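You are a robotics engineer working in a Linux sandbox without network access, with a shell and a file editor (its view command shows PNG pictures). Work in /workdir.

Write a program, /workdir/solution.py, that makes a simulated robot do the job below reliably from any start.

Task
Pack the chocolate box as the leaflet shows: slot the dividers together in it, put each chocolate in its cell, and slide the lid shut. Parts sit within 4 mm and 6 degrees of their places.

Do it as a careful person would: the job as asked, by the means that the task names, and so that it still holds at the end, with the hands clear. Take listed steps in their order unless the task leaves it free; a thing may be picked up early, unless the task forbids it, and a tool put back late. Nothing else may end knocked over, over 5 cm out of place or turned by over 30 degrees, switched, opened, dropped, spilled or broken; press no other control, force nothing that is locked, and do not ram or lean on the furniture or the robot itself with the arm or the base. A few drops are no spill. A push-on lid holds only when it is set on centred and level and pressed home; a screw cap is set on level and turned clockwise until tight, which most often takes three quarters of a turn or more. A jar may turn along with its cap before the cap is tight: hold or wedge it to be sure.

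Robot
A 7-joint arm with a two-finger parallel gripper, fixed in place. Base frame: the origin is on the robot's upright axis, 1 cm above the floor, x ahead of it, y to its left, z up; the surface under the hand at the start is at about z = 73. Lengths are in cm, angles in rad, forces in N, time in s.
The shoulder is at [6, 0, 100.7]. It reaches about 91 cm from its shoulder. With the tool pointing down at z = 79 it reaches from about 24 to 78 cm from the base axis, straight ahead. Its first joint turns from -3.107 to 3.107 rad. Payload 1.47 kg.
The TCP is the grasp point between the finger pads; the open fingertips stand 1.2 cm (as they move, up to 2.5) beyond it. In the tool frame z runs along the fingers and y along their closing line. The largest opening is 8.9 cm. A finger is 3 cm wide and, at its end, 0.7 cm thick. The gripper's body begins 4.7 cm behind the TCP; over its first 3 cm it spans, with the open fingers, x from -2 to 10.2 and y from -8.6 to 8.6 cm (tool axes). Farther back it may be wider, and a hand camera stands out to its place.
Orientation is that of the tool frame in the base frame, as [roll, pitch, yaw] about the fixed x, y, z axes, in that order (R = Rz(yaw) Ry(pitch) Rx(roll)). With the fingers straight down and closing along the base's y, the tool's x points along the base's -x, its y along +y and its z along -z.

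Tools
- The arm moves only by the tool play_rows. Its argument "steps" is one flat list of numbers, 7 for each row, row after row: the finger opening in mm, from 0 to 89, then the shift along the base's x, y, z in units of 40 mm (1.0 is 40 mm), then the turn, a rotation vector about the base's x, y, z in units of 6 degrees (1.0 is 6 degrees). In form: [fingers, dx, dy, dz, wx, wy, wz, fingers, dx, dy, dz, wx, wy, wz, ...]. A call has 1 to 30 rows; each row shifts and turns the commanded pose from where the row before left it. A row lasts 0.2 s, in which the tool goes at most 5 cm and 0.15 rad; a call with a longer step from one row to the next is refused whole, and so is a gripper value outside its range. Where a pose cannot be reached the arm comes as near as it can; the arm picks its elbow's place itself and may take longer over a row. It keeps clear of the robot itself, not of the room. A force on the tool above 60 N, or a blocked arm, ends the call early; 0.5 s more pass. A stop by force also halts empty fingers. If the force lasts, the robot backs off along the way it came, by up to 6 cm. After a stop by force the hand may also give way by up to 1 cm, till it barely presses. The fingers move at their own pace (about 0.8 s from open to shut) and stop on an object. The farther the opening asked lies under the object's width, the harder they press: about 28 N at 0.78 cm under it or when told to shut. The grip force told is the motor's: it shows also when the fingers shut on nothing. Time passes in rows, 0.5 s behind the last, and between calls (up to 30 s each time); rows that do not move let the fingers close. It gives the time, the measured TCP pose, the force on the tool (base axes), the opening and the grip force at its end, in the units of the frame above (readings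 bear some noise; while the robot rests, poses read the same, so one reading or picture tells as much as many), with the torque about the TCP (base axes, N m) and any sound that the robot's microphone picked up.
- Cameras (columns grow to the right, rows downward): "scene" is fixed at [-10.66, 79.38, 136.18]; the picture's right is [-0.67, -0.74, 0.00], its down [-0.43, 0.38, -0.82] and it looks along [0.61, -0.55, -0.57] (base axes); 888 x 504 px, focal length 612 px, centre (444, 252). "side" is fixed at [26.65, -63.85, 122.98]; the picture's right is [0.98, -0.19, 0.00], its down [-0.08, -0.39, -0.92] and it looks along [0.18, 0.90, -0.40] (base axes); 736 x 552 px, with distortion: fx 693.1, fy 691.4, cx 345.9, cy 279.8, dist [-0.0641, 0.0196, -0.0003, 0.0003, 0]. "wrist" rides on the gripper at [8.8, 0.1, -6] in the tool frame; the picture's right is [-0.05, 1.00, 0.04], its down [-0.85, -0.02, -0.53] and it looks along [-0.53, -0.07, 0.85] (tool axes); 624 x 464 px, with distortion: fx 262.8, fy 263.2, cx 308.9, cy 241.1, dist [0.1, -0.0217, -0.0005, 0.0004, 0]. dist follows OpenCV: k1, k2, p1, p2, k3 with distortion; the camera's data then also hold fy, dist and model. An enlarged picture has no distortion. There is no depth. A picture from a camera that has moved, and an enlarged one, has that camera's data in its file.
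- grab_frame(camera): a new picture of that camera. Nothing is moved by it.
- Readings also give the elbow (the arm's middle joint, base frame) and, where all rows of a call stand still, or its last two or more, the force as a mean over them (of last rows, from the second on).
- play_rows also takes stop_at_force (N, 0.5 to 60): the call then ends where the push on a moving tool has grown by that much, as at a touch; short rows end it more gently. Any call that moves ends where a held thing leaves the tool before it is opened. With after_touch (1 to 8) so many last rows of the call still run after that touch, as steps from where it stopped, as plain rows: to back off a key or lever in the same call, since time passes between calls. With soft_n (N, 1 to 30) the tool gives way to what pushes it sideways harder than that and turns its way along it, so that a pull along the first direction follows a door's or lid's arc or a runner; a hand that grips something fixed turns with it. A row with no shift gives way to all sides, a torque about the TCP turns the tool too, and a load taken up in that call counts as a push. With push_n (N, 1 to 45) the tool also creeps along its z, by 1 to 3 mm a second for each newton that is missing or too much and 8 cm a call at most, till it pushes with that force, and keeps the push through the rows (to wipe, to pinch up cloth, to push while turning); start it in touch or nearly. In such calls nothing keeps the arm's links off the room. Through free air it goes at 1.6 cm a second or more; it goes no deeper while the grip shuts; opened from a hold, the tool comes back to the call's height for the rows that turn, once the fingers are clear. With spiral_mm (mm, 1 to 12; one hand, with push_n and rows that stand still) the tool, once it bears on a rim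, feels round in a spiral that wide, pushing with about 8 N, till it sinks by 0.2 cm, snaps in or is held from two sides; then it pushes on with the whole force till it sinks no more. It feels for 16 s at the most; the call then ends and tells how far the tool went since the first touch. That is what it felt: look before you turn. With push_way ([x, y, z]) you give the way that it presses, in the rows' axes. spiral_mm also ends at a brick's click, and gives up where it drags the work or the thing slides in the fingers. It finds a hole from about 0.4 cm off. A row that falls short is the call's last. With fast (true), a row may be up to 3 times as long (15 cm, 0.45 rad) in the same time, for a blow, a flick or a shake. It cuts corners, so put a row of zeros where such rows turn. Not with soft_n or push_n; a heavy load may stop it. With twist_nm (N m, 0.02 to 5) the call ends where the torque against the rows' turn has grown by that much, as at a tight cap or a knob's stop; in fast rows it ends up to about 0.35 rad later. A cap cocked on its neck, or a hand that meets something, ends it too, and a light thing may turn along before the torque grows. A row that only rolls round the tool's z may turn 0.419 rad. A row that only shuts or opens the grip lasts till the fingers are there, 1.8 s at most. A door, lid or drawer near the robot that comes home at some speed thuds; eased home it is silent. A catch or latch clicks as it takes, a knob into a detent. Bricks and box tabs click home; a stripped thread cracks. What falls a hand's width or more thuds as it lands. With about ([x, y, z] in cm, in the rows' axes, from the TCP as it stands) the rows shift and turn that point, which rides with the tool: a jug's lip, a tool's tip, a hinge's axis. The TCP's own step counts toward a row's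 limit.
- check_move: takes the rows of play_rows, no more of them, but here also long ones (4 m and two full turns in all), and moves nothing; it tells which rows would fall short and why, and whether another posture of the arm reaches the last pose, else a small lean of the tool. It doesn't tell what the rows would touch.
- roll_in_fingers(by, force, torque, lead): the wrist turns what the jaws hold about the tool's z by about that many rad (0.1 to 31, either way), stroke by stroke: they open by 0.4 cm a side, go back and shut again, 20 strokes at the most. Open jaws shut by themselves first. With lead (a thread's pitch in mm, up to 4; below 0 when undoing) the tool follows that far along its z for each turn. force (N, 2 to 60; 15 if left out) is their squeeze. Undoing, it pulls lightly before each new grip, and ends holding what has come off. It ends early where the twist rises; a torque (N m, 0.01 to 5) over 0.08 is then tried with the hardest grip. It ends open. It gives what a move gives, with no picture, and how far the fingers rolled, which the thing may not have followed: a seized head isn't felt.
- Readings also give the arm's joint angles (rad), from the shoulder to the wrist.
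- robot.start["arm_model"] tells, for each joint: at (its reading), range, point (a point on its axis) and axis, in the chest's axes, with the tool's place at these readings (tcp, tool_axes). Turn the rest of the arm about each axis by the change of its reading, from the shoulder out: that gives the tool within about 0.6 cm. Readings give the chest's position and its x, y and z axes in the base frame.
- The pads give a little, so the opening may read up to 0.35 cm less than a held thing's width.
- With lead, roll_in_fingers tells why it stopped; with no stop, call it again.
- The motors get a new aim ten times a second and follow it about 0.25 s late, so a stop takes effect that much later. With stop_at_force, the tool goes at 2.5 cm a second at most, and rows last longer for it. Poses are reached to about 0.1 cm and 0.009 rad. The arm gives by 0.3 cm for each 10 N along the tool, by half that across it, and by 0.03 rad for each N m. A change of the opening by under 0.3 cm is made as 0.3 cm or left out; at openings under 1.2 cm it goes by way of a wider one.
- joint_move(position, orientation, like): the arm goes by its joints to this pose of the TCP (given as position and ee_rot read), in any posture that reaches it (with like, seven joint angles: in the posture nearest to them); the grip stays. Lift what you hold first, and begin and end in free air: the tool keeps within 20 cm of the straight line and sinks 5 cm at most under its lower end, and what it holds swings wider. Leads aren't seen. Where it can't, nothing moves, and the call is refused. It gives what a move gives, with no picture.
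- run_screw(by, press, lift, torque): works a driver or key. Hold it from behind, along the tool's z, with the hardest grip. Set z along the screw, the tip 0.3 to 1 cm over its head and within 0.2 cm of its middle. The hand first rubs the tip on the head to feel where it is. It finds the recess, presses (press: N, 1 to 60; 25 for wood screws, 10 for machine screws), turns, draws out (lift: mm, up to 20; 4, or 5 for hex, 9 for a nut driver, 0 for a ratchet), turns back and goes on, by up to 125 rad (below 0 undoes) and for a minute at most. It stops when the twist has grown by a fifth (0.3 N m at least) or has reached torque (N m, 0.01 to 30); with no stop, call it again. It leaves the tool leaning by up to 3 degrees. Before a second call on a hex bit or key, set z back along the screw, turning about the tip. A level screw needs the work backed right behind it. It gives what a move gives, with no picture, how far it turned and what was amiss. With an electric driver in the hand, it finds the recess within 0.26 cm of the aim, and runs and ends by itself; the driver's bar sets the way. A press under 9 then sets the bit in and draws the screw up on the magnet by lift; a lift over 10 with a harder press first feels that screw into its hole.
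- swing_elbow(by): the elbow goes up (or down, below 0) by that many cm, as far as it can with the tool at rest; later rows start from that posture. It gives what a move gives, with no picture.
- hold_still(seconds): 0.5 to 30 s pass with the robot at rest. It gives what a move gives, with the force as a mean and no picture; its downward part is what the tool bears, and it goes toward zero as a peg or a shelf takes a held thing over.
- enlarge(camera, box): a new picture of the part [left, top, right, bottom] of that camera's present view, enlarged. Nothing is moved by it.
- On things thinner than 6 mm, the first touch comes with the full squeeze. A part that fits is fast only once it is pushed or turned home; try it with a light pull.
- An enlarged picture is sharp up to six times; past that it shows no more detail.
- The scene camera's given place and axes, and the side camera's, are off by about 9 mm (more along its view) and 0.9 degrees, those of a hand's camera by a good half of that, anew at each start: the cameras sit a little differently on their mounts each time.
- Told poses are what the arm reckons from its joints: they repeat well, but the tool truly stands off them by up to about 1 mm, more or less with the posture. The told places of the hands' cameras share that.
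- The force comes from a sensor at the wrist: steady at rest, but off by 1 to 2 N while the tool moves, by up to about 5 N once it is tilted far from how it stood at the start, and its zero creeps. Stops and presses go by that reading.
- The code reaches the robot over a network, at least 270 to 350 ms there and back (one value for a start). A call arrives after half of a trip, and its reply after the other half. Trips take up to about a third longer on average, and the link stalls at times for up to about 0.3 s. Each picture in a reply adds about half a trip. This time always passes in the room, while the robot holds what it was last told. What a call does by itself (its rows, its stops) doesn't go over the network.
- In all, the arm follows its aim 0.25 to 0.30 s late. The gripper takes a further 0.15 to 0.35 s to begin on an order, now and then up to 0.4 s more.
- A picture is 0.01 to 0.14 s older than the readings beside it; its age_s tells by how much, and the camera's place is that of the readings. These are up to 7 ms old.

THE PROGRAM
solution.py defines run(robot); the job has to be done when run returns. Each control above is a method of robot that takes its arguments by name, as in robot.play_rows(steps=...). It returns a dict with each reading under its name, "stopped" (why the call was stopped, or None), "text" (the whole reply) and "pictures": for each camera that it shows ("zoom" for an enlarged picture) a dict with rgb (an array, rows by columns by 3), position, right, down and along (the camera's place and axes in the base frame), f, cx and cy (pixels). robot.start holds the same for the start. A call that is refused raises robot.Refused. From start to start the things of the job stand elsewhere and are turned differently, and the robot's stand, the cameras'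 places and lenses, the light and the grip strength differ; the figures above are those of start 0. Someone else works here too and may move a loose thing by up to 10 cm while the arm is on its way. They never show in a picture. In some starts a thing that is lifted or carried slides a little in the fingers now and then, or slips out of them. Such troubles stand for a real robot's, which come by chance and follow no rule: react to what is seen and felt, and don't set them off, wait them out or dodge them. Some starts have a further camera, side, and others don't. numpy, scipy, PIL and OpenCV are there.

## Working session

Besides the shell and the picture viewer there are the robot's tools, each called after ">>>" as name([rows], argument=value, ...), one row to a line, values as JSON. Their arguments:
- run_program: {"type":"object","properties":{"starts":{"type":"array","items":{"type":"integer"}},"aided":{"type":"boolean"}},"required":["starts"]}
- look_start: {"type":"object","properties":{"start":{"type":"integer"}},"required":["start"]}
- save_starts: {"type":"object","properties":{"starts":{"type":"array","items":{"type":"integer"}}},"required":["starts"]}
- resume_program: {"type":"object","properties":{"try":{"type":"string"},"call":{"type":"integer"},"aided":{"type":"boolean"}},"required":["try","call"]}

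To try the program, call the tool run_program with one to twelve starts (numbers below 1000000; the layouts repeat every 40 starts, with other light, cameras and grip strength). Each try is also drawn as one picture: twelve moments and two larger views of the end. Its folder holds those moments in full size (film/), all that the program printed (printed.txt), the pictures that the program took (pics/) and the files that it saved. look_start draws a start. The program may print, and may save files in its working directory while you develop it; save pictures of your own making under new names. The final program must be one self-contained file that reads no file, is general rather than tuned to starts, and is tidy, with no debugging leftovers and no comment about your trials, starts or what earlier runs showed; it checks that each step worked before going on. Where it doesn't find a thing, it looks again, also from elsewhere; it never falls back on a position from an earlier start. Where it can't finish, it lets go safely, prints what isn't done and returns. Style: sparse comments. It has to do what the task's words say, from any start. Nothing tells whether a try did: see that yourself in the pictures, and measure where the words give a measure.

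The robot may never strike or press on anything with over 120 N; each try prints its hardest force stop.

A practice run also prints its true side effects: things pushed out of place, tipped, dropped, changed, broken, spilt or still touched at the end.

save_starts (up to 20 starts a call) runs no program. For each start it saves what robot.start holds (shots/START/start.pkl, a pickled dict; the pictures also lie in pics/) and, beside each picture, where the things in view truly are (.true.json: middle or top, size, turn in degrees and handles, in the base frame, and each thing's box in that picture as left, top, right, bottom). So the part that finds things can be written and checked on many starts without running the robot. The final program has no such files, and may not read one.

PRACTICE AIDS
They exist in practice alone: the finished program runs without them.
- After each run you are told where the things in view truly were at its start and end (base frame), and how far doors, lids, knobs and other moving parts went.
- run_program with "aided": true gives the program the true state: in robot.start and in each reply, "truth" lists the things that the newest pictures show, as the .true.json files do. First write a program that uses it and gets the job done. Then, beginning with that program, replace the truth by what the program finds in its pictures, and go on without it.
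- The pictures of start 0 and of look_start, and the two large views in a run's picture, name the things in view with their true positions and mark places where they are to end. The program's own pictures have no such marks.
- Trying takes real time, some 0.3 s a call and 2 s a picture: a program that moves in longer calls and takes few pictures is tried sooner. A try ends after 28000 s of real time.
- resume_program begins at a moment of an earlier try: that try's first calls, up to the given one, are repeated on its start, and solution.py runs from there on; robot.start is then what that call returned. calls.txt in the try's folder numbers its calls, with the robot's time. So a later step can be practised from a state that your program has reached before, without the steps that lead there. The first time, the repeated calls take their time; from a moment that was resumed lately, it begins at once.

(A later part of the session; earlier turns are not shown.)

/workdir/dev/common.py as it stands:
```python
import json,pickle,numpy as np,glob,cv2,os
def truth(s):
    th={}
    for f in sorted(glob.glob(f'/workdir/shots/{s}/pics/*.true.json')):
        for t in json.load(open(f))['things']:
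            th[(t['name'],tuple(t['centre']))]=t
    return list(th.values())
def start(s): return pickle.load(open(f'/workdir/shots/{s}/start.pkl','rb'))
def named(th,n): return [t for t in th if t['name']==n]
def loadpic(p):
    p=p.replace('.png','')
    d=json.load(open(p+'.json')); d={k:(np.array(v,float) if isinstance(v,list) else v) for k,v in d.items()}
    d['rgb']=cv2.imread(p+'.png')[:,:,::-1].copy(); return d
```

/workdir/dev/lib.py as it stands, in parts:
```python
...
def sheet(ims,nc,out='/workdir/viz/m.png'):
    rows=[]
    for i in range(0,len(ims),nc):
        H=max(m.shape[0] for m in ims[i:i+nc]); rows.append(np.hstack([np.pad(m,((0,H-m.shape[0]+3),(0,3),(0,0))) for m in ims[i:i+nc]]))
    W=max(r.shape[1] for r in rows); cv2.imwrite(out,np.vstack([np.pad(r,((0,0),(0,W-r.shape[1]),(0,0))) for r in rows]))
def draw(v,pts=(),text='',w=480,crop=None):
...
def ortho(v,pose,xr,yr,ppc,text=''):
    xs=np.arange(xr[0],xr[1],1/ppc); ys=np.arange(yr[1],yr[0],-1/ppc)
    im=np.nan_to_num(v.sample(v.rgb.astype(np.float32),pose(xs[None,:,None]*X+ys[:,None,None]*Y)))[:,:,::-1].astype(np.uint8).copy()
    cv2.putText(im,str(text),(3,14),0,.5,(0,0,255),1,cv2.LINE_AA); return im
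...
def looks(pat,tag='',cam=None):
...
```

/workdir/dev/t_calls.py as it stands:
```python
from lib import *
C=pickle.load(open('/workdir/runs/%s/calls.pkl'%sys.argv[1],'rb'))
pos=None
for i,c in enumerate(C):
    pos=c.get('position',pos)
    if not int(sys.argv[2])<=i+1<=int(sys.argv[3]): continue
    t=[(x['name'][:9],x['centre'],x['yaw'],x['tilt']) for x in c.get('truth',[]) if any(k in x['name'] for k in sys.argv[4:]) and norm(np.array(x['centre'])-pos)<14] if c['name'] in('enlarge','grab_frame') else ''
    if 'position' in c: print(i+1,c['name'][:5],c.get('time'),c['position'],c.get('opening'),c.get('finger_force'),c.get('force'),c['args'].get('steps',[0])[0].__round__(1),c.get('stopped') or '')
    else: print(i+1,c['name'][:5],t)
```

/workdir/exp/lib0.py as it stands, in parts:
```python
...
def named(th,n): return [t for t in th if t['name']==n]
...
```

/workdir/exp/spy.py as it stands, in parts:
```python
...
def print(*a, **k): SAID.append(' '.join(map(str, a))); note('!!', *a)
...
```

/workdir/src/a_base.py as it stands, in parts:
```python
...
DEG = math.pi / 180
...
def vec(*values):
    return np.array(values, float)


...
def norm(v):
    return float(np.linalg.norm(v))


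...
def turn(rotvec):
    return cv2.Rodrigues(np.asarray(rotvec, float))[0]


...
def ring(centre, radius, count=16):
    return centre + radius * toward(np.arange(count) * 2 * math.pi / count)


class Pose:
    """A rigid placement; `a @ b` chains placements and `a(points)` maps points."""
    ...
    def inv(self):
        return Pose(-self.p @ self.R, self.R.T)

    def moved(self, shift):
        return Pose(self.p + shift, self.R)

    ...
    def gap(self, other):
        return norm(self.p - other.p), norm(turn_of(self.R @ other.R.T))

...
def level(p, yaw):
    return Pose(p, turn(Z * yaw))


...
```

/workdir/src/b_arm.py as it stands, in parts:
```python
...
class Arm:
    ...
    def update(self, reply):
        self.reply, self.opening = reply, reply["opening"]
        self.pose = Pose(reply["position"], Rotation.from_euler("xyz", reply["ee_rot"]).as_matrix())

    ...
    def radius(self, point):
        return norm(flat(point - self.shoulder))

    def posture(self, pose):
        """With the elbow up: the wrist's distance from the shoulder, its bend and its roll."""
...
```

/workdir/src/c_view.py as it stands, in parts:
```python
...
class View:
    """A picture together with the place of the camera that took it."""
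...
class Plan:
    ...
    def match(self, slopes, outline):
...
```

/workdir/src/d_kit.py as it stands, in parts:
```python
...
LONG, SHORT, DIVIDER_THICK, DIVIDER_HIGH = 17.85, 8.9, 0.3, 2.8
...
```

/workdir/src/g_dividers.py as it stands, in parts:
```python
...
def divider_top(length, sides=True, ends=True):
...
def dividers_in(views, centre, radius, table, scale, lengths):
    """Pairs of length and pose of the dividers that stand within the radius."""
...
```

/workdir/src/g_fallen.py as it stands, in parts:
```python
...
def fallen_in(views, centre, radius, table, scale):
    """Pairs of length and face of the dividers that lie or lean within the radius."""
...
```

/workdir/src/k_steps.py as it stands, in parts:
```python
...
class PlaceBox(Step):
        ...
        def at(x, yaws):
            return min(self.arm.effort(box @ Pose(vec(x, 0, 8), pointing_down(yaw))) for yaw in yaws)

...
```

```bash
cd /workdir/dev; python t_calls.py 037_start36 208 238 divider | cut -c1-220; cat > t_x.py <<'E'
from lib import *
C=pickle.load(open('/workdir/runs/037_start36/calls.pkl','rb'))
class R: pass
st=pickle.load(open('/workdir/shots/36/start.pkl','rb'))
r=R(); r.start=st; a=Arm(r); print(a.shoulder, st['arm_model']['range'])
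prev=None
for i,c in enumerate(C):
    if 'position' in c:
        if 228<=i+1<=235 and c['name']=='play_rows':
            rows=np.array(c['args']['steps']).reshape(-1,7); p=prev
            for row in rows: p=Pose(p.p+4*row[1:4],turn(row[4:]*6*DEG)@p.R)
            a.update(c); print(i+1,p.p,p.z,a.posture(p),a.radius(p.p),'got',a.pose.gap(p),c['joint angles'],c['text'][:200] if i+1==234 else '')
        a.update(c); prev=a.pose
E
python t_x.py
```

```text
208 play_ 458.9 [3.26, 38.28, 81.76] 2.2 0.0 [1.1, -0.5, 0.7] 21.9 
209 play_ 461.1 [4.63, 38.38, 80.65] 2.2 0.1 [0.7, -0.2, 0.0] 21.9 
210 play_ 462.6 [4.61, 38.37, 80.65] 0.0 22.2 [0.9, -0.3, 0.4] 0.0 
211 play_ 465.9 [3.92, 38.37, 83.58] 0.0 22.2 [1.3, -0.7, 0.2] 0.0 
212 play_ 467.4 [3.96, 38.38, 85.13] 0.0 22.3 [1.0, -1.0, 0.0] 0.0 
213 play_ 469.1 [4.58, 38.31, 85.14] 0.0 22.5 [0.8, -0.8, 0.0] 0.0 
214 play_ 470.6 [4.61, 38.39, 83.47] 0.0 22.4 [0.9, -0.6, 0.1] 0.0 
215 play_ 472.2 [4.65, 38.28, 83.44] 0.0 22.1 [1.0, -0.5, 0.2] 0.0 
216 play_ 473.7 [4.57, 38.36, 83.43] 0.0 22.8 [1.2, -0.5, 0.0] 0.0 
217 play_ 475.2 [4.53, 38.29, 83.43] 0.0 22.3 [0.9, -0.4, 0.4] 0.0 
218 play_ 476.7 [4.63, 38.39, 83.44] 0.0 22.5 [1.0, -0.6, 0.3] 0.0 
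219 play_ 478.8 [4.58, 38.34, 80.68] 0.0 22.3 [0.8, -0.6, 0.4] 0.0 
220 play_ 480.5 [4.61, 38.32, 80.66] 2.2 0.1 [1.1, -0.8, 0.3] 21.9 
221 play_ 482.2 [4.6, 38.33, 85.07] 2.2 0.1 [0.9, -0.8, -0.1] 21.9 
222 play_ 486.4 [20.18, 35.22, 88.46] 2.2 0.1 [-0.3, -0.5, 0.1] 21.9 
223 enlar [('long divi', [17.6, 41.0, 76.4], 3.0, 0), ('short div', [17.6, 41.0, 76.4], 93.0, 0), ('short div', [22.1, 41.2, 76.4], -88.0, 0)]
224 play_ 490.0 [12.66, 31.53, 95.58] 8.84 0.1 [0.5, -0.4, 0.1] 89.0 
225 swing 491.3 [12.7, 31.55, 95.59] 8.84 0.0 [0.4, -0.3, 0.2] 0 
226 enlar []
227 play_ 494.8 [2.33, 37.87, 98.33] 8.84 0.1 [0.9, -0.6, 0.0] 89.0 
228 swing 496.2 [2.37, 37.91, 98.27] 8.84 0.0 [0.4, -0.5, -0.1] 0 
229 enlar []
230 play_ 499.1 [10.16, 38.6, 98.57] 8.84 0.1 [0.1, -0.3, 0.0] 89.0 
231 enlar []
232 play_ 510.5 [11.41, 34.73, 87.61] 8.84 0.1 [0.3, -0.3, 0.1] 89.0 
233 enlar []
234 play_ 515.5 [0.24, 33.48, 86.13] 8.84 0.0 [0.7, -0.6, 0.2] 89.0 
235 play_ 518.0 [0.28, 33.45, 92.16] 8.84 0.0 [0.9, -0.5, 0.0] 89.0 
236 play_ 521.5 [20.93, 35.41, 88.52] 8.84 0.1 [-0.1, -0.4, -0.1] 89.0 
237 swing 523.4 [20.97, 35.41, 88.49] 8.84 0.0 [0.2, -0.7, -0.2] 0 
238 enlar [('long divi', [17.6, 41.0, 76.4], 3.0, 0), ('short div', [17.6, 41.0, 76.4], 93.0, 0), ('short div', [22.1, 41.2, 76.4], -88.0, 0)]
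[  5.99   0.   100.68] [[-3.05433, 3.05433], [-2.02458, 2.05949], [-3.05433, 3.05433], [-0.05236, 3.15905], [-3.05433, 3.05433], [-1.65806, 3.10669], [-3.05433, 3.05433]]
230 [10.132 38.633 98.523] [-0.175  0.09  -0.981] (36.940075284591366, 1.0418811311731904, 0.25625426428645853) 38.85403421736795 got (0.06393035586019627, 0.002860751572876899) [1.19, -0.332, 0.154, 2.337, 0.274, 1.1, -0.311] 
232 [11.492 34.78  87.631] [-0.388  0.228 -0.893] (27.67637208917233, 0.5998975403772503, 0.7707611575674209) 35.21264013591382 got (0.09858742196707773, 0.006484473580937599) [1.222, -0.295, -0.023, 2.679, 0.656, 0.789, -0.785] 
234 [-1.258 32.885 85.888] [ 0.473  0.368 -0.801] (25.21276669861406, 0.450581702377867, -1.499838588629569) 33.67394534931219 got (1.6295543780872692, 0.12542190600608027) [2.225, -0.346, -0.262, 2.77, -0.916, 0.764, 1.363] time: 515.5
position: [0.24, 33.48, 86.13]
ee_rot: [2.827, -0.422, 1.377]
force: [0.7, -0.6, 0.2]
torque: [0.06, 0.12, 0.08]
opening: 8.84
finger_force: 0.0
joint angles: [2.225, -0.346, -0.262, 2.77,
235 [ 0.24  33.48  92.141] [ 0.379  0.323 -0.867] (26.139897125829755, 0.6480633145487988, -1.0952451892255044) 33.9701766259759 got (0.05355361880595257, 0.004000000000000073) [2.754, -0.63, -0.67, 2.679, -1.0, 1.175, 1.372] 
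```

```bash
cd /workdir/dev; cat > t_x.py <<'E'
from lib import *
class R: pass
st=pickle.load(open('/workdir/shots/36/start.pkl','rb'))
r=R(); r.start=st; a=Arm(r); out=[]
for f in sorted(glob.glob('/workdir/runs/0[23]*/calls.pkl')):
  C=pickle.load(open(f,'rb')); prev=None
  for i,c in enumerate(C):
    if 'position' in c:
        a.update(c)
        if prev and c['name']=='play_rows':
            rows=np.array(c['args']['steps']).reshape(-1,7); p=prev
            for row in rows: p=Pose(p.p+4*row[1:4],turn(row[4:]*6*DEG)@p.R)
            g=a.pose.gap(p)
            out.append((a.posture(p)[0],a.posture(p)[1],c['joint angles'][3],g[0],g[1],f.split('/')[-2],i+1,bool(c['stopped'])))
        prev=a.pose
seen=set()
for o in sorted(out)[:400]:
    k=(o[5].split('_')[1],round(o[0]),o[3]>.9)
    if k not in seen: seen.add(k); print('%.1f %.2f %.2f %.2f %.3f'%o[:5],*o[5:])
    if len(seen)>30: break
print([('%.1f %.2f %.2f %.2f %.3f'%o[:5],*o[5:7]) for o in out if (o[3]>.9 or o[4]>.03) and not o[7]][:40])
E
python t_x.py
```

```text
22.6 0.77 2.84 0.06 0.005 025_start18 286 False
23.1 0.65 2.85 0.04 0.005 037_start36 284 False
23.2 0.79 2.84 0.06 0.008 032_start37 299 False
23.5 0.52 2.83 0.05 0.004 028_start31 12 False
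23.5 0.30 2.79 0.15 0.005 028_start32 330 False
23.5 0.74 2.83 0.07 0.004 025_start18 244 False
23.6 0.78 2.82 0.09 0.002 032_start37 275 False
23.6 0.60 2.82 0.03 0.005 028_start31 290 False
23.7 0.45 2.80 0.09 0.003 037_start36 61 False
23.8 0.80 2.83 0.09 0.008 022_start5 271 False
23.8 0.39 2.79 0.09 0.006 028_start32 203 False
24.0 0.65 2.80 0.03 0.008 025_start19 391 False
24.0 0.45 2.80 0.04 0.005 037_start22 273 False
24.1 0.32 2.81 0.07 0.010 024_start35 314 False
24.5 0.55 2.78 0.10 0.004 025_start14 341 False
24.5 0.40 2.80 0.09 0.005 032_start36 12 False
24.5 0.80 2.81 0.05 0.005 025_start18 310 False
24.5 0.32 2.79 0.07 0.003 024_start35 294 False
24.7 0.61 2.78 0.08 0.006 037_start22 335 False
24.7 0.59 2.80 0.05 0.003 028_start31 268 False
24.9 0.42 2.76 0.07 0.002 025_start19 226 False
25.0 0.73 2.78 0.08 0.007 032_start37 253 False
25.1 0.76 2.79 0.09 0.005 022_start5 247 False
25.2 0.45 2.76 1.62 0.123 037_start36 279 False
25.3 0.28 2.71 0.04 0.004 028_start30 75 False
25.5 0.72 2.77 0.02 0.007 032_start37 229 False
25.5 0.55 2.77 0.08 0.006 028_start31 156 False
25.5 0.68 2.77 0.10 0.008 025_start18 335 False
25.6 0.50 2.74 0.12 0.002 037_start22 287 False
25.6 0.76 2.76 0.05 0.003 025_start15 322 False
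25.8 0.46 2.73 0.07 0.005 028_start32 242 False
[('52.9 1.11 1.92 17.84 2.043', '021_start6', 2), ('52.9 1.11 1.92 17.84 2.045', '021_start6', 4), ('50.9 0.89 1.75 8.14 0.079', '022_start4', 265), ('52.9 1.11 1.92 17.80 2.049', '022_start6', 2), ('47.8 0.20 1.88 1.71 0.010', '022_start6', 277), ('52.9 1.11 1.92 17.76 2.047', '024_start6', 2), ('50.8 1.09 1.77 2.17 0.044', '025_start12', 97), ('52.5 0.75 1.75 4.71 0.080', '025_start12', 98), ('50.8 1.09 1.76 2.22 0.036', '025_start12', 173), ('52.7 0.75 1.75 4.65 0.076', '025_start12', 174), ('50.8 1.09 1.78 2.25 0.043', '025_start12', 247), ('52.5 0.75 1.75 4.59 0.073', '025_start12', 248), ('50.8 1.09 1.77 2.10 0.036', '025_start12', 321), ('52.5 0.75 1.76 4.60 0.077', '025_start12', 322), ('50.8 1.09 1.77 2.18 0.037', '025_start12', 394), ('52.5 0.75 1.75 4.55 0.080', '025_start12', 395), ('52.8 1.11 1.77 13.69 2.205', '025_start17', 2), ('51.8 1.12 1.74 6.26 0.109', '032_start36', 245), ('51.8 1.12 1.74 6.29 0.114', '032_start36', 318), ('51.8 1.12 1.75 5.99 0.109', '032_start36', 391), ('51.8 1.12 1.74 6.29 0.115', '032_start36', 467), ('52.8 1.11 1.76 13.72 2.200', '033_start17', 2), ('52.9 1.11 1.92 17.80 2.044', '033_start6', 2), ('52.9 1.11 1.92 17.80 2.044', '034_start6', 2), ('52.9 1.11 1.92 17.81 2.044', '035_start6', 2), ('52.9 1.11 1.92 17.80 2.044', '036_start6', 2), ('46.1 0.23 1.95 0.93 0.026', '037_start12', 71), ('45.8 0.27 1.97 0.99 0.026', '037_start12', 72), ('61.6 0.91 1.03 0.99 0.016', '037_start22', 77), ('62.2 0.89 1.03 1.01 0.018', '037_start22', 78), ('25.2 0.45 2.77 1.63 0.125', '037_start36', 234), ('25.2 0.45 2.77 1.60 0.119', '037_start36', 249), ('25.2 0.45 2.77 1.66 0.125', '037_start36', 264), ('25.2 0.45 2.76 1.62 0.123', '037_start36', 279), ('25.2 0.45 2.76 1.63 0.121', '037_start36',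 294)]
```

```bash
cd /workdir/dev; cat t_slips.py; python t_slips.py 2>&1 | tail -40; grep -h '!!' /workdir/runs/0{22,25,28,32}_*/notes.txt | sed 's/^#[0-9]* //; s/[0-9]//g' | cut -c1-90 | sort | uniq -c | sort -rn | head -40
```

```text
from lib import *
for f in sorted(glob.glob('/workdir/runs/%s*/calls.pkl'%(sys.argv[1] if len(sys.argv)>1 else ''))):
    C=pickle.load(open(f,'rb'))
    for i,c in enumerate(C):
        if 'left the tool' in (c.get('stopped') or ''):
            j=i
            while j>0 and not (C[j]['name']=='play_rows' and len(C[j]['args']['steps'])==7 and C[j]['finger_force']>1 and C[j-1].get('finger_force',9)<1): j-=1
            print(f.split('/')[-2],i+1,'grip',j+1,C[j].get('position'),C[j].get('opening'),'dt %.1f'%(c['time']-C[j]['time']),'moved',np.subtract(c['position'],C[j]['position']).round(1))
015_start22 161 grip 161 [52.4, 11.78, 78.44] 3.2 dt 0.0 moved [0. 0. 0.]
015_start39 52 grip 52 [51.24, 22.27, 77.48] 2.48 dt 0.0 moved [0. 0. 0.]
016_start1 7 grip 7 [49.01, 48.64, 79.23] 0.77 dt 0.0 moved [0. 0. 0.]
016_start1 708 grip 707 [53.72, 17.72, 77.72] 2.64 dt 0.9 moved [-0.   0.   0.4]
016_start22 31 grip 28 [32.99, 18.99, 78.39] 2.77 dt 5.7 moved [ 0.  -0.  -0.1]
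016_start22 47 grip 46 [41.61, 12.8, 78.46] 2.54 dt 0.9 moved [-0.  -0.   0.5]
016_start22 56 grip 55 [36.7, 15.79, 77.83] 2.42 dt 0.9 moved [0.  0.  0.4]
016_start22 62 grip 61 [47.16, 6.79, 78.51] 2.54 dt 0.8 moved [-0.   0.   0.3]
016_start22 118 grip 106 [49.07, 17.01, 78.47] 2.65 dt 24.0 moved [ 3.3 -5.3  0. ]
016_start22 150 grip 149 [43.68, 19.11, 78.36] 2.65 dt 1.3 moved [ 0.  -0.   0.3]
016_start22 165 grip 164 [36.67, 23.64, 78.5] 2.38 dt 0.9 moved [ 0.  -0.   0.5]
016_start39 41 grip 40 [43.54, 29.53, 77.34] 2.48 dt 0.9 moved [ 0.  -0.   0.4]
016_start39 79 grip 78 [47.26, 26.17, 77.43] 2.51 dt 1.4 moved [0.  0.1 0. ]
016_start39 103 grip 102 [52.09, 18.47, 77.52] 2.51 dt 1.1 moved [ 0.  -0.   0.5]
016_start39 286 grip 285 [58.81, 22.55, 76.93] 2.45 dt 0.9 moved [-0.  -0.   0.4]
016_start39 316 grip 315 [56.13, 26.71, 77.47] 2.48 dt 0.9 moved [0.  0.  0.5]
017_start22 240 grip 237 [47.15, 6.65, 78.44] 2.69 dt 6.5 moved [0.1 0.1 0. ]
017_start22 340 grip 339 [52.44, 11.84, 78.46] 2.22 dt 0.9 moved [-0.  -0.   0.4]
017_start45 25 grip 24 [47.94, 9.43, 78.41] 2.56 dt 1.5 moved [0. 0. 0.]
018_start0 94 grip 92 [25.76, 45.3, 77.79] 0.32 dt 4.6 moved [ 15.9 -10.1   5.6]
025_start12 30 grip 28 [3.59, 70.52, 78.35] 0.28 dt 4.2 moved [ 8.9 -8.6  5.9]
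025_start18 110 grip 109 [13.82, 48.19, 77.81] 0.29 dt 2.5 moved [0.  0.  5.9]
026_start8 509 grip 508 [49.56, 23.74, 78.7] 2.47 dt 2.1 moved [ 0.  -0.   3.1]
027_start1 1268 grip 1267 [61.06, 4.64, 78.14] 2.35 dt 1.1 moved [-0.  -0.1  0.8]
027_start4 329 grip 323 [53.88, 16.41, 77.95] 2.55 dt 9.5 moved [-0.   0.2  0.2]
027_start5 609 grip 608 [40.04, 15.56, 79.07] 2.43 dt 1.1 moved [-0.2  0.   1.1]
027_start5 1049 grip 1043 [45.75, 21.98, 78.75] 2.49 dt 9.1 moved [-0.  -0.1  0.1]
028_start24 131 grip 130 [22.77, 68.49, 77.87] 0.27 dt 2.0 moved [0. 0. 5.]
032_start36 145 grip 143 [3.6, 60.3, 79.25] 0.29 dt 4.3 moved [ 5.8 -3.9  6. ]
032_start38 354 grip 352 [60.38, 42.09, 78.39] 1.32 dt 5.8 moved [-22.2  -3.8   7.7]
032_start38 380 grip 379 [40.98, 37.16, 78.17] 1.32 dt 1.7 moved [-0.   0.   3.6]
033_start14 71 grip 70 [17.11, 54.42, 77.99] 0.29 dt 1.8 moved [0.1 0.  4.9]
035_start12 95 grip 93 [7.77, 60.56, 77.89] 0.28 dt 4.6 moved [ 4.6 -4.1  6.3]
036_start12 85 grip 34 [3.55, 70.53, 78.43] 0.28 dt 147.8 moved [ 6.3 -8.1 -1.3]
036_start6 38 grip 37 [42.72, 58.77, 80.12] 0.29 dt 1.9 moved [-0.   0.   4.5]
037_start12 324 grip 322 [8.66, 77.47, 76.98] 2.68 dt 4.1 moved [ 3.8 -4.2  7.2]
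037_start22 109 grip 109 [34.84, 51.37, 80.17] 0.0 dt 0.0 moved [0. 0. 0.]
     35 !! The box is packed and its lid is shut.
     10 !! unwind [. -. -. . -. . .]
      8 !! The lid: the fingers did not get hold of the part.
      7 !! lid blocked . -.
      5 !! unwind [. . -. . -. . .]
      5 !! lid blocked . .
      5 !! The long divider: no such divider is to be seen.
      5 !! Short divider : no such divider is to be seen.
      3 !! Short divider : the part slipped out of the fingers.
      3 !! Not done from this step on. The lid: it did not work after several attempts.
      3 !! Chocolate  (gold): the fingers did not get hold of the part.
      2 !! unwind [. -. -. . -. . -.]
      2 !! The lid: the part slipped out of the fingers.
      2 !! The lid: the lid does not enter the grooves.
      2 !! Chocolate  (dark): the fingers did not get hold of the part.
      1 !! The long divider: the part slipped out of the fingers.
      1 !! Short divider : the fingers met something on the way down.
      1 !! Short divider : no divider can be gripped.
      1 !! Not done from this step on. The long divider: it did not work after several attempts.
      1 !! Not done from this step on. Short divider : it did not work after several attempts.
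      1 !! Not done from this step on. Chocolate  (dark): it did not work after several attempts.
      1 !! Making room for the lid: the box is no longer where it was.
      1 !! Chocolate  (white): the chocolate is no longer where it was.
      1 !! Chocolate  (red): the fingers did not get hold of the part.
      1 !! Chocolate  (red): the chocolate is no longer where it was.
      1 !! Chocolate  (gold): the chocolate is no longer where it was.
      1 !! Chocolate  (dark): the chocolate is no longer where it was.
```

```bash
cd /workdir/dev; grep -H -B2 '!!.*Chocolate' /workdir/runs/0{22,25,28,32}_*/notes.txt | cut -d/ -f4- | cut -c1-150; python judge.py 032 3; grep -E 'lid at|pushed' /workdir/runs/032_start15/notes.txt
```

```text
022_start2/notes.txt-#256 hover 1.00 [-0.013 -0.04 0.000] 0.000
022_start2/notes.txt-#258 took 2.23 2.72 0.10 [0.018 0.05 0.010]
022_start2/notes.txt:#258 !! Chocolate 6 (dark): the fingers did not get hold of the part.
--
022_start35/notes.txt-#242 box 1.00 [0.003 0.000 -0.008]
022_start35/notes.txt-#242 Chocolate 4 (dark) 0.64 True [0.55 -0.61 0.000]
022_start35/notes.txt:#242 !! Not done from this step on. Chocolate 4 (dark): it did not work after several attempts.
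--
025_start15/notes.txt-#316 sweets 1
025_start15/notes.txt-#318 hover 0.04 [-0.69 0.50 0.000] 0.000
025_start15/notes.txt:#318 !! Chocolate 8 (white): the chocolate is no longer where it was.
--
025_start19/notes.txt-#194 hover 1.00 [-0.003 0.005 0.000] 0.000
025_start19/notes.txt-#196 took 2.12 2.65 2.20 [0.07 0.06 0.26]
025_start19/notes.txt:#196 !! Chocolate 3 (gold): the fingers did not get hold of the part.
--
025_start19/notes.txt-#206 hover 1.00 [0.019 0.018 0.000] 0.000
025_start19/notes.txt-#210 took 2.12 2.65 1.80 [0.15 0.05 0.25]
025_start19/notes.txt:#210 !! Chocolate 3 (gold): the fingers did not get hold of the part.
--
025_start19/notes.txt-#220 hover 1.00 [0.006 -0.017 0.000] 0.000
025_start19/notes.txt-#223 took 2.12 2.65 1.80 [0.13 0.05 0.27]
025_start19/notes.txt:#223 !! Chocolate 3 (gold): the fingers did not get hold of the part.
--
028_start27/notes.txt-#165 hover 1.00 [0.10 0.36 0.000] 0.000
028_start27/notes.txt-#168 took 2.16 2.58 0.40 [0.06 0.05 0.17]
028_start27/notes.txt:#168 !! Chocolate 1 (red): the fingers did not get hold of the part.
--
028_start27/notes.txt-#237 sweets 5
028_start27/notes.txt-#240 hover 0.000 [-0.24 0.80 0.000] 0.000
028_start27/notes.txt:#240 !! Chocolate 4 (dark): the chocolate is no longer where it was.
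--
028_start33/notes.txt-#246 sweets 4
028_start33/notes.txt-#248 hover 0.03 [0.51 0.82 0.000] 0.000
028_start33/notes.txt:#248 !! Chocolate 5 (gold): the chocolate is no longer where it was.
--
032_start25/notes.txt-#204 sweets 8
032_start25/notes.txt-#207 hover 0.000 [0.32 -0.32 0.000] 0.000
032_start25/notes.txt:#207 !! Chocolate 1 (red): the chocolate is no longer where it was.
--
032_start27/notes.txt-#224 hover 1.00 [-0.010 -0.03 0.000] 0.000
032_start27/notes.txt-#227 took 2.16 2.58 0.10 [0.005 -0.019 -0.019]
032_start27/notes.txt:#227 !! Chocolate 4 (dark): the fingers did not get hold of the part.
032_start15 OK  div 0.08/0 choc 0.26/0 lid 0.33/0
032_start20 OK  div 0.11/0 choc 0.26/0 lid 0.10/0
     #347 dragged [1.70 0.10 4.10] None
     #424 box searched 1.00 [-1.87 5.16 -0.08]
032_start25 OK  div 0.08/0 choc 0.15/0 lid 0.06/0
     #101 blocked [-0.04 -0.001 4.03] [-0.80 -0.50 0.10]
     #178 blocked [0.07 0.03 3.91] [-0.60 -0.60 0.50]
     #207 !! Chocolate 1 (red): the chocolate is no longer where it was.
032_start27 OK  div 0.13/0 choc 0.23/0 lid 0.13/0
     #227 !! Chocolate 4 (dark): the fingers did not get hold of the part.
032_start34 OK  div 0.13/1 choc 0.24/0 lid 0.10/0
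032_start36 BAD div 4.44/0 choc 37.17/0 lid 20.13/11
     #77 blocked [0.002 0.020 1.03] [0.80 0.20 2.50]
     #145 !! Short divider 2: the part slipped out of the fingers.
     #245 !! unwind [2.87 -0.14 -0.70 1.74 -0.12 1.12 0.08]
032_start37 OK  div 0.10/1 choc 0.27/0 lid 0.10/0
032_start38 OK  div 0.10/1 choc 0.18/0 lid 0.10/0
     #100 !! Short divider 2: the fingers met something on the way down.
     #354 !! The lid: the part slipped out of the fingers.
     #366 !! The lid: the fingers did not get hold of the part.
032_start39 OK  div 0.07/0 choc 0.30/0 lid 0.07/0
#399 lid at 0.48 13.11
#403 pushed [0.40 -0.10 -0.10] None
#407 lid at 0.96 0.57
#410 pushed [0.30 0.10 -0.20] None
#414 lid at 0.96 0.19
```

```bash
cd /workdir/dev; cat > t_x.py <<'E'
from lib import *
for d in sorted(glob.glob('/workdir/runs/0[23]*/calls.pkl')):
  N=[l.split() for l in open(d[:-9]+'notes.txt') if 'lid at' in l]
  C=pickle.load(open(d,'rb')); row=[]
  for n in N:
    if float(n[3])<.4: continue
    th=C[int(n[0][1:])-1].get('truth',[]); b=named(th,'chocolate box'); l=named(th,'sliding')
    if b and l:
        b,l=b[0],l[0]; s=max(b['size'])/19.6; box=level(vec(*b['centre']),b['yaw']*DEG)
        row.append('%s/%.2f'%(n[4],box.inv()(vec(*l['centre']))[0]-.325*s))
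  snd={c.get('sound') or ('click' if 'click' in c['text'] else None) for c in C if 'text' in c}
  if row: print(d.split('/')[-2],*row,snd-{None} or '')
E
python t_x.py; python t_calls.py 032_start15 399 416 'chocolate box' sliding | cut -c1-200
```

```text
399 enlar []
400 play_ 716.5 [45.6, 36.36, 85.18] 2.76 0.0 [0.4, 0.0, -0.4] 27.6 
401 play_ 718.9 [45.59, 36.32, 81.68] 2.76 0.1 [0.5, 0.0, -0.7] 27.6 
402 play_ 725.7 [36.57, 41.45, 81.73] 2.76 0.4 [0.4, 0.1, -0.4] 27.6 
403 play_ 729.0 [33.0, 43.47, 81.6] 2.76 0.1 [0.4, -0.1, -0.1] 27.6 
404 play_ 730.2 [33.54, 43.18, 81.57] 2.76 0.2 [0.0, 0.0, -0.5] 27.6 
405 play_ 732.2 [33.56, 43.19, 85.28] 8.88 0.0 [0.0, 0.2, -0.4] 89.0 
406 play_ 734.5 [29.12, 38.73, 98.18] 8.88 0.2 [-0.3, -0.1, 0.1] 89.0 
407 enlar []
408 play_ 737.5 [33.34, 43.09, 85.21] 2.76 0.1 [0.1, 0.2, -0.2] 27.6 
409 play_ 739.9 [33.35, 43.01, 81.61] 2.76 0.0 [0.4, 0.3, -0.3] 27.6 
410 play_ 742.0 [31.71, 43.93, 81.62] 2.76 0.1 [0.3, 0.1, -0.2] 27.6 
411 play_ 743.2 [32.25, 43.64, 81.61] 2.76 0.0 [0.0, 0.0, -0.4] 27.6 
412 play_ 745.2 [32.23, 43.64, 85.21] 8.88 0.1 [0.1, 0.2, -0.5] 89.0 
413 play_ 747.5 [27.83, 39.3, 98.15] 8.88 0.2 [-0.2, 0.1, -0.2] 89.0 
414 enlar []
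```

```bash
cd /workdir/dev; grep -h 'lid at' /workdir/runs/032*/notes.txt | head -5; cat common.py | head -40; python - <<'E'
import pickle
C=pickle.load(open('/workdir/runs/032_start15/calls.pkl','rb'))
for i in (399,407,414): print([ (t['name'],t['centre'],t['yaw']) for t in C[i-1]['truth'] if 'lid' in t['name'] or 'box' in t['name']])
E
```

```text
#399 lid at 0.48 13.11
#407 lid at 0.96 0.57
#414 lid at 0.96 0.19
#350 lid at 0.000 0.05
#414 lid at 0.91 13.34
import json,pickle,numpy as np,glob,cv2,os
def truth(s):
    th={}
    for f in sorted(glob.glob(f'/workdir/shots/{s}/pics/*.true.json')):
        for t in json.load(open(f))['things']:
            th[(t['name'],tuple(t['centre']))]=t
    return list(th.values())
def start(s): return pickle.load(open(f'/workdir/shots/{s}/start.pkl','rb'))
def named(th,n): return [t for t in th if t['name']==n]
def loadpic(p):
    p=p.replace('.png','')
    d=json.load(open(p+'.json')); d={k:(np.array(v,float) if isinstance(v,list) else v) for k,v in d.items()}
    d['rgb']=cv2.imread(p+'.png')[:,:,::-1].copy(); return d
[('chocolate box', [26.5, 47.2, 77.1], -29.0), ('sliding lid', [38.3, 40.4, 79.3], -31.0), ('lid rest', [52.4, 33.6, 75.4], -61.0)]
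[('chocolate box', [24.4, 48.2, 77.1], -30.0), ('sliding lid', [26.1, 47.1, 79.4], -30.0), ('lid rest', [52.4, 33.6, 75.4], -61.0)]
[('chocolate box', [24.4, 48.2, 77.1], -30.0), ('sliding lid', [24.9, 47.8, 79.4], -30.0), ('lid rest', [52.4, 33.6, 75.4], -61.0)]
```

```bash
cd /workdir/dev; sed -i "s/named(th,'sliding')/named(th,'sliding lid')/; s/row.append('%s\/%.2f'%(n\[4\],/row.append('%s\/%.2f'%(n[4],/" t_x.py; python t_x.py; grep -E '^#(399|407|414)' /workdir/runs/032_start15/notes.txt
```

```text
020_start2 10.41/10.48 
021_start2 13.42/13.48 3.22/3.32 
021_start20 11.13/11.14 1.21/1.39 -0.05/-0.00 
021_start30 10.69/10.71 0.04/0.12 
021_start35 1.60/-16.52 9.92/9.99 -0.03/0.00 
022_start1 10.10/10.11 0.03/0.03 
022_start2 10.38/10.51 -0.06/0.04 
022_start4 10.56/10.64 0.013/0.04 
022_start5 10.40/10.50 -0.03/0.04 
022_start6 10.24/10.35 -0.03/0.04 
022_start7 9.53/9.56 0.11/0.06 
022_start8 10.11/10.15 0.007/0.04 
025_start10 10.53/10.57 0.09/0.08 
025_start11 10.32/10.37 -0.05/0.10 
025_start13 10.37/10.50 0.02/0.09 
025_start14 9.24/9.32 0.05/0.11 
025_start15 13.28/13.42 2.15/2.23 -0.06/-0.00 
025_start16 10.09/10.20 0.011/0.00 
025_start17 9.47/9.53 -0.001/0.06 
025_start18 9.66/9.70 0.012/-0.02 
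025_start19 9.70/9.79 -0.04/-0.01 
025_start20 8.84/17.60 8.84/17.60 8.82/15.76 8.82/15.76 8.82/14.80 8.82/14.80 8.82/14.80 
025_start9 10.61/10.63 -0.03/0.04 
028_start21 10.12/10.12 0.71/0.70 0.04/0.00 
028_start23 10.87/10.82 0.002/0.10 
028_start25 12.05/12.12 8.57/8.70 -0.07/0.05 
028_start26 8.62/8.69 0.04/0.09 
028_start28 10.58/10.56 8.20/8.23 -0.02/0.05 
028_start29 10.39/10.40 0.59/0.60 0.03/0.04 
028_start30 10.61/10.71 0.02/0.03 
028_start31 9.42/9.50 0.001/0.06 
028_start32 9.64/9.64 1.09/1.11 0.08/-0.01 
028_start33 11.14/11.13 -0.04/-0.00 
030_start10 10.65/10.78 0.15/0.19 
030_start15 10.48/10.51 -0.04/-0.00 
030_start24 9.96/9.97 0.04/0.01 
030_start25 10.14/10.18 -0.03/0.05 
030_start26 10.20/10.26 0.03/0.10 
030_start28 10.07/10.18 0.31/0.32 0.009/0.05 
031_start15 6.55/6.54 -0.03/-0.01 
031_start20 12.39/12.43 2.33/2.43 0.04/0.13 
031_start24 11.46/11.43 0.96/1.06 0.03/0.11 
031_start33 10.70/10.69 -0.04/0.03 
032_start15 13.11/13.30 0.57/1.71 0.19/0.32 
032_start20 13.34/13.47 4.87/4.90 -0.000/0.09 
032_start25 10.02/10.14 -0.03/0.05 
032_start27 9.35/9.41 0.013/0.10 
032_start34 9.62/9.67 -0.010/0.05 
032_start37 10.36/10.39 0.35/0.40 0.06/0.05 
032_start38 9.96/9.96 0.013/0.04 
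032_start39 9.48/9.55 -0.04/-0.01 
#399 box 0.95 [0.04 -0.003 -0.08]
#399 lid at 0.48 13.11
#407 box 0.70 [-1.32 0.51 -0.06]
#407 lid at 0.96 0.57
#414 box 1.00 [-0.86 0.50 0.010]
#414 lid at 0.96 0.19
#414 !! The box is packed and its lid is shut.
```

```bash
cd /workdir/dev; cat > t_x.py <<'E'
from lib import *
import re
rows=[]
for f in sorted(glob.glob('/workdir/runs/02[58]*/notes.txt')+glob.glob('/workdir/runs/03[289]*/notes.txt')+glob.glob('/workdir/runs/04*/notes.txt')):
    d=None
    for l in open(f):
        if ' drop ' in l: d=l.split()[-2:]
        m=re.match(r'#\d+ Chocolate (\d) \((\w+)\) (\S+) (\w+) \[(\S+) (\S+)',l)
        if m and d: rows.append((math.hypot(float(m[5]),float(m[6])),float(d[0]),m[2],m[1],float(m[3]),m[4],d[1],f.split('/')[-2])); d=None
for run in ('025','028','032','038','039'):
    e=np.array([r[:2] for r in rows if r[-1].startswith(run)])
    if len(e): print(run,len(e),np.percentile(e[:,0],(50,90,99,100)),np.percentile(e[:,1],(10,50,90,100)))
for r in sorted([r for r in rows if r[-1]>'028'])[::-1][:14]: print('%.2f'%r[0],*r[1:])
print(sorted(r[4] for r in rows)[:10])
E
python t_x.py
```

```text
Traceback (most recent call last):
  File "/workdir/dev/t_x.py", line 9, in <module>
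    if m and d: rows.append((math.hypot(float(m[5]),float(m[6])),float(d[0]),m[2],m[1],float(m[3]),m[4],d[1],f.split('/')[-2])); d=None
                                                                 ~~~~~^^^^^^
ValueError: could not convert string to float: 'None'
```

```bash
cd /workdir/dev; sed -i "s/if ' drop ' in l: d=l.split()\[-2:\]/if ' drop ' in l: d=l.split()[-2:] if f>'\/workdir\/runs\/027' else ['9','0']/" t_x.py; python t_x.py
```

```text
025 88 [0.091 0.23  0.536 0.62 ] [9. 9. 9. 9.]
028 96 [0.086 0.205 0.443 0.649] [1.32 1.4  1.52 1.64]
032 64 [0.101 0.189 0.265 0.309] [1.312 1.46  1.54  2.1  ]
0.65 1.48 dark 4 1.0 True 1.07 028_start27
0.43 1.48 red 1 1.0 True -1.02 028_start27
0.32 1.36 white 8 1.0 True 1.03 028_start28
0.31 1.42 red 1 1.0 True 1.09 032_start15
0.31 1.32 white 2 1.0 True 0.07 028_start26
0.28 1.24 white 2 1.0 True 0.03 028_start31
0.28 1.44 dark 4 1.0 True 1.05 028_start24
0.25 1.28 red 1 1.0 True -1.09 028_start24
0.24 1.44 dark 6 1.0 True 0.011 028_start25
0.24 1.46 white 8 1.0 True -1.08 032_start20
0.24 1.52 dark 6 1.0 True -0.03 028_start21
0.23 1.3 red 1 1.0 True -1.12 032_start39
0.23 1.3 white 8 1.0 True 1.05 032_start37
0.21 1.28 red 1 1.0 True -1.04 028_start31
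[0.79, 0.89, 0.93, 0.93, 0.96, 0.96, 1.0, 1.0, 1.0, 1.0]
```

```bash
cd /workdir/dev; grep -E '^#(1[6-9][0-9]|2[3-6][0-9]) ' /workdir/runs/028_start27/notes.txt | cut -c1-140; ls /workdir/runs | cut -c1-3 | uniq -c | tr '\n' ' '; cat /workdir/exp/offc.py | head -60
```

```text
#163 sweets 8
#165 hover 1.00 [0.10 0.36 0.000] 0.000
#168 took 2.16 2.58 0.40 [0.06 0.05 0.17]
#168 !! Chocolate 1 (red): the fingers did not get hold of the part.
#168 at [53.53 35.96 79.89] 292.40 None
#172 box 1.00 [-0.05 0.05 0.08]
#172 Chocolate 1 (red) 0.27 False [-0.82 0.62 -0.002]
#176 sweets 8
#178 hover 1.00 [-0.05 -0.06 0.000] 0.000
#180 took 2.44 2.58 7.00 [0.02 -0.10 -0.04]
#183 box 0.96 [0.016 -0.06 -0.03]
#188 drop [-0.03 0.002 0.08] None 7.50 2.20 1.48 -1.02
#192 box 1.00 [-0.14 -0.20 0.04]
#192 Chocolate 1 (red) 1.00 True [-0.36 0.24 -0.001]
#196 sweets 7
#198 hover 1.00 [-0.09 -0.12 0.000] 0.000
#233 box 1.00 [-0.06 0.013 -0.04]
#233 Chocolate 3 (gold) 1.00 True [-0.03 0.15 -0.000]
#237 sweets 5
#240 hover 0.000 [-0.24 0.80 0.000] 0.000
#240 !! Chocolate 4 (dark): the chocolate is no longer where it was.
#240 at [58.03 29.22 83.57] 433.10 None
#243 box 0.99 [0.016 -0.02 -0.010]
#243 Chocolate 4 (dark) 0.39 False [0.80 0.60 0.001]
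#247 sweets 5
#250 hover 1.00 [-0.03 -0.03 0.000] 0.000
#253 took 2.56 2.58 9.90 [-0.02 -0.019 -0.02]
#256 box 0.96 [0.02 0.06 0.03]
#260 drop [0.004 0.04 0.08] None 9.90 2.50 1.48 1.07
#264 box 1.00 [-0.11 0.08 -0.013]
#264 Chocolate 4 (dark) 1.00 True [0.36 0.54 0.000]
#268 sweets 4
      1 003       1 004       1 005       1 006       1 007       1 008       2 009       1 010      11 011       2 012       4 013       1 014       2 015       3 016       5 017       4 018       4 019       4 020       6 021       8 022       4 023       3 024      12 025       4 026       3 027      12 028       1 029       7 030       4 031       9 032      10 033       2 034       2 035       4 036       5 037 

def _drops(self, grip, old=Chocolate.drops):
    k = int(self.name.split()[1])
    return [(c, p.moved(self.bench.box.R @ (0.42 * toward(k * 2.2 + self.bench.box.yaw)))) for c, p in old(self, grip)]
Chocolate.drops = _drops
```

```bash
cd /workdir/dev; ls ../shots | sort -n | tr '\n' ' '; cat > t_x.py <<'E'
from lib import *
import collections
D=collections.defaultdict(list)
for s in os.listdir('/workdir/shots'):
    for t in truth(s): D[t['name']].append((t['tilt'],round(math.hypot(t['centre'][0]-6,t['centre'][1])),round(math.degrees(math.atan2(t['centre'][1],t['centre'][0]-6)))))
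for k,v in D.items(): v=np.array(v); print(k,len(v),v.min(0),v.max(0))
E
python t_x.py
```

```text
0 1 2 3 4 5 6 7 8 9 10 11 12 13 14 15 16 17 18 19 20 21 22 23 24 25 26 27 28 29 30 31 32 33 34 35 36 37 38 39 chocolate box 40 [ 0 39 23] [ 0 71 73]
long divider 40 [ 0 47 57] [ 4 78 98]
short divider 120 [ 0 43 50] [ 0 76 97]
dark chocolate truffle 80 [  0  33 -11] [ 0 66 57]
gold foil praline 80 [ 0 35 -4] [ 0 69 56]
white chocolate praline 80 [  0  35 -17] [ 0 72 51]
red foil praline 80 [  0  33 -14] [ 0 76 48]
sliding lid 40 [ 0 40 -9] [13 84 49]
chocolate platter 24 [ 0 40 -5] [ 0 64 45]
divider block 13 [ 0 49 53] [ 0 70 95]
lid rest 9 [ 0 39 -6] [ 0 71 49]
chocolate box leaflet 3 [ 0 74 44] [ 0 84 55]
```

```bash
cd /workdir/dev; cat > t_x.py <<'E'
from lib import *
for run,a,b in (('037_start9',232,239),('037_start3',107,117)):
    ls=[l for l in looks(run) if a<=l.call<=b]
    vs=[l.view for l in ls if any('DividerStock.look' in t for t in l.tags)]; l=ls[-1]
    th=[t for t in l.truth if t['name']=='short divider']; print(run,l.table,[(t['centre'],t['yaw'],t['tilt']) for t in th])
    c=np.mean([t['centre'] for t in th if norm(vec(*t['centre'])-l.box.p)>10],0)
    F=dividers_in(vs,c,16,l.table,l.scale,[SHORT]*4); print([(p.p,p.yaw/DEG) for n,p in F])
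    G=fallen_in(vs,c,16,l.table,l.scale); print([(p.p,p.yaw/DEG,p.y[2]) for n,p in G])
    ims=[draw(v.view,[divider_top(SHORT).at(p,l.scale).points for n,p in F],'',400,ring(c,9)) for v in ls[1:]]
    sheet(ims,4,'/workdir/viz/%s.png'%run)
sheet([cv2.imread('/workdir/viz/%s.png'%r) for r in ('037_start9','037_start3')],1)
E
python t_x.py
```

```text
037_start9 74.38035349124854 [([31.6, 55.0, 76.3], -171.0, 0), ([32.3, 53.4, 76.4], -171.0, 8), ([45.7, 41.1, 76.2], 9.0, 0)]
[(array([32.264, 53.578, 77.839]), 8.956604994782209), (array([31.552, 54.981, 77.854]), 9.527657501104404), (array([45.709, 41.031, 77.71 ]), 100.21966730844261), (array([44.961, 41.039, 77.761]), 9.997954517483745)]
[]
037_start3 73.04621459238184 [([20.8, 69.6, 74.6], -151.0, 90), ([24.3, 65.2, 74.9], -144.0, 0), ([24.6, 62.6, 74.9], -142.0, 0)]
[(array([24.254, 65.209, 76.272]), 35.73430010873835), (array([24.48 , 62.645, 76.272]), 37.69578705142664), (array([36.548, 54.843, 76.143]), 55.44434778444399), (array([24.022, 65.528, 75.875]), 36.798859315523934)]
[]
```

View /workdir/viz/m.png

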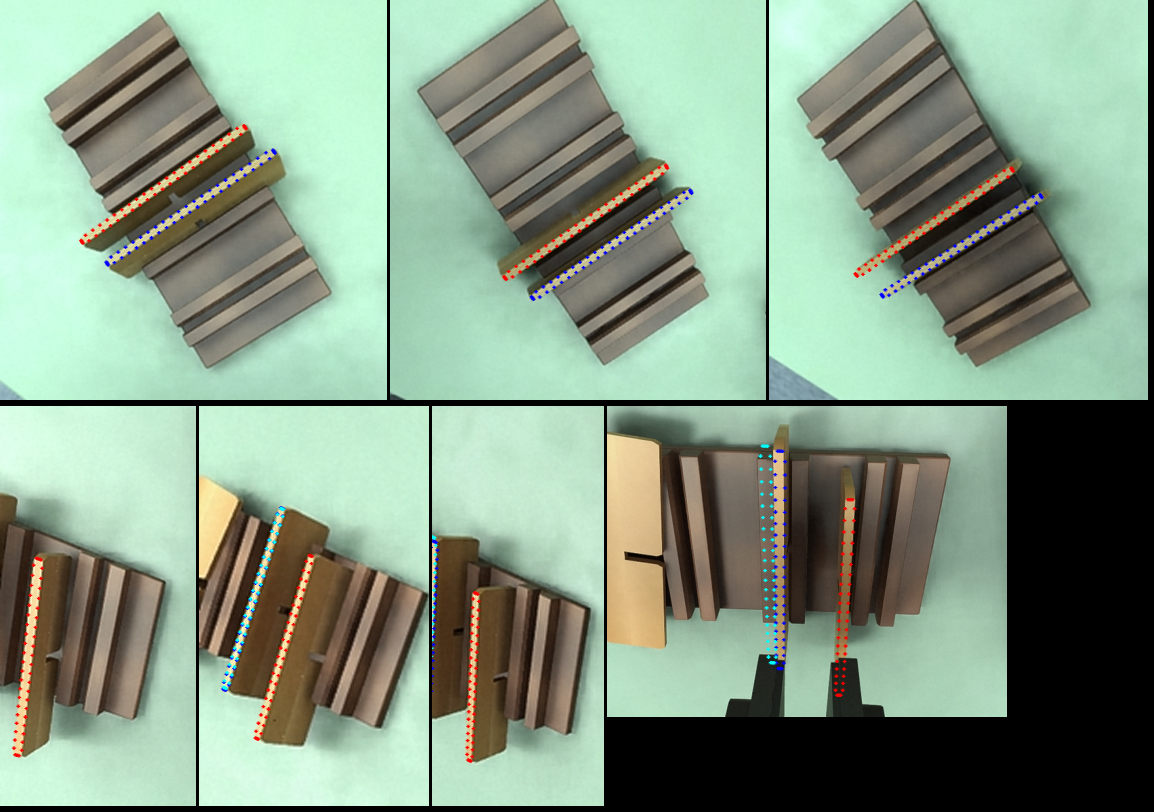

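```bash
cd /workdir/dev; cat > t_x.py <<'E'
from lib import *
ls=list(looks('032_start34')); l=ls[-1]; pose=Pose(*l.leaflet[0]); sp=l.leaflet[1]; print(l.kinds)
st=start(34); v=View(st['pictures']['scene'])
c=[x for x in ls if any('read_leaflet' in t for t in x.tags)][-1]
sheet([ortho(c.view,pose,(sp[0][0],sp[1][0]+1),(sp[0][1],sp[1][1]-3),26),ortho(l.view,l.box.moved(3*Z),(-12,12),(-7,7),26)],1)
E
python t_x.py
```

```text
['red', 'white', 'gold', 'dark', 'gold', 'dark', 'red', 'white']
```

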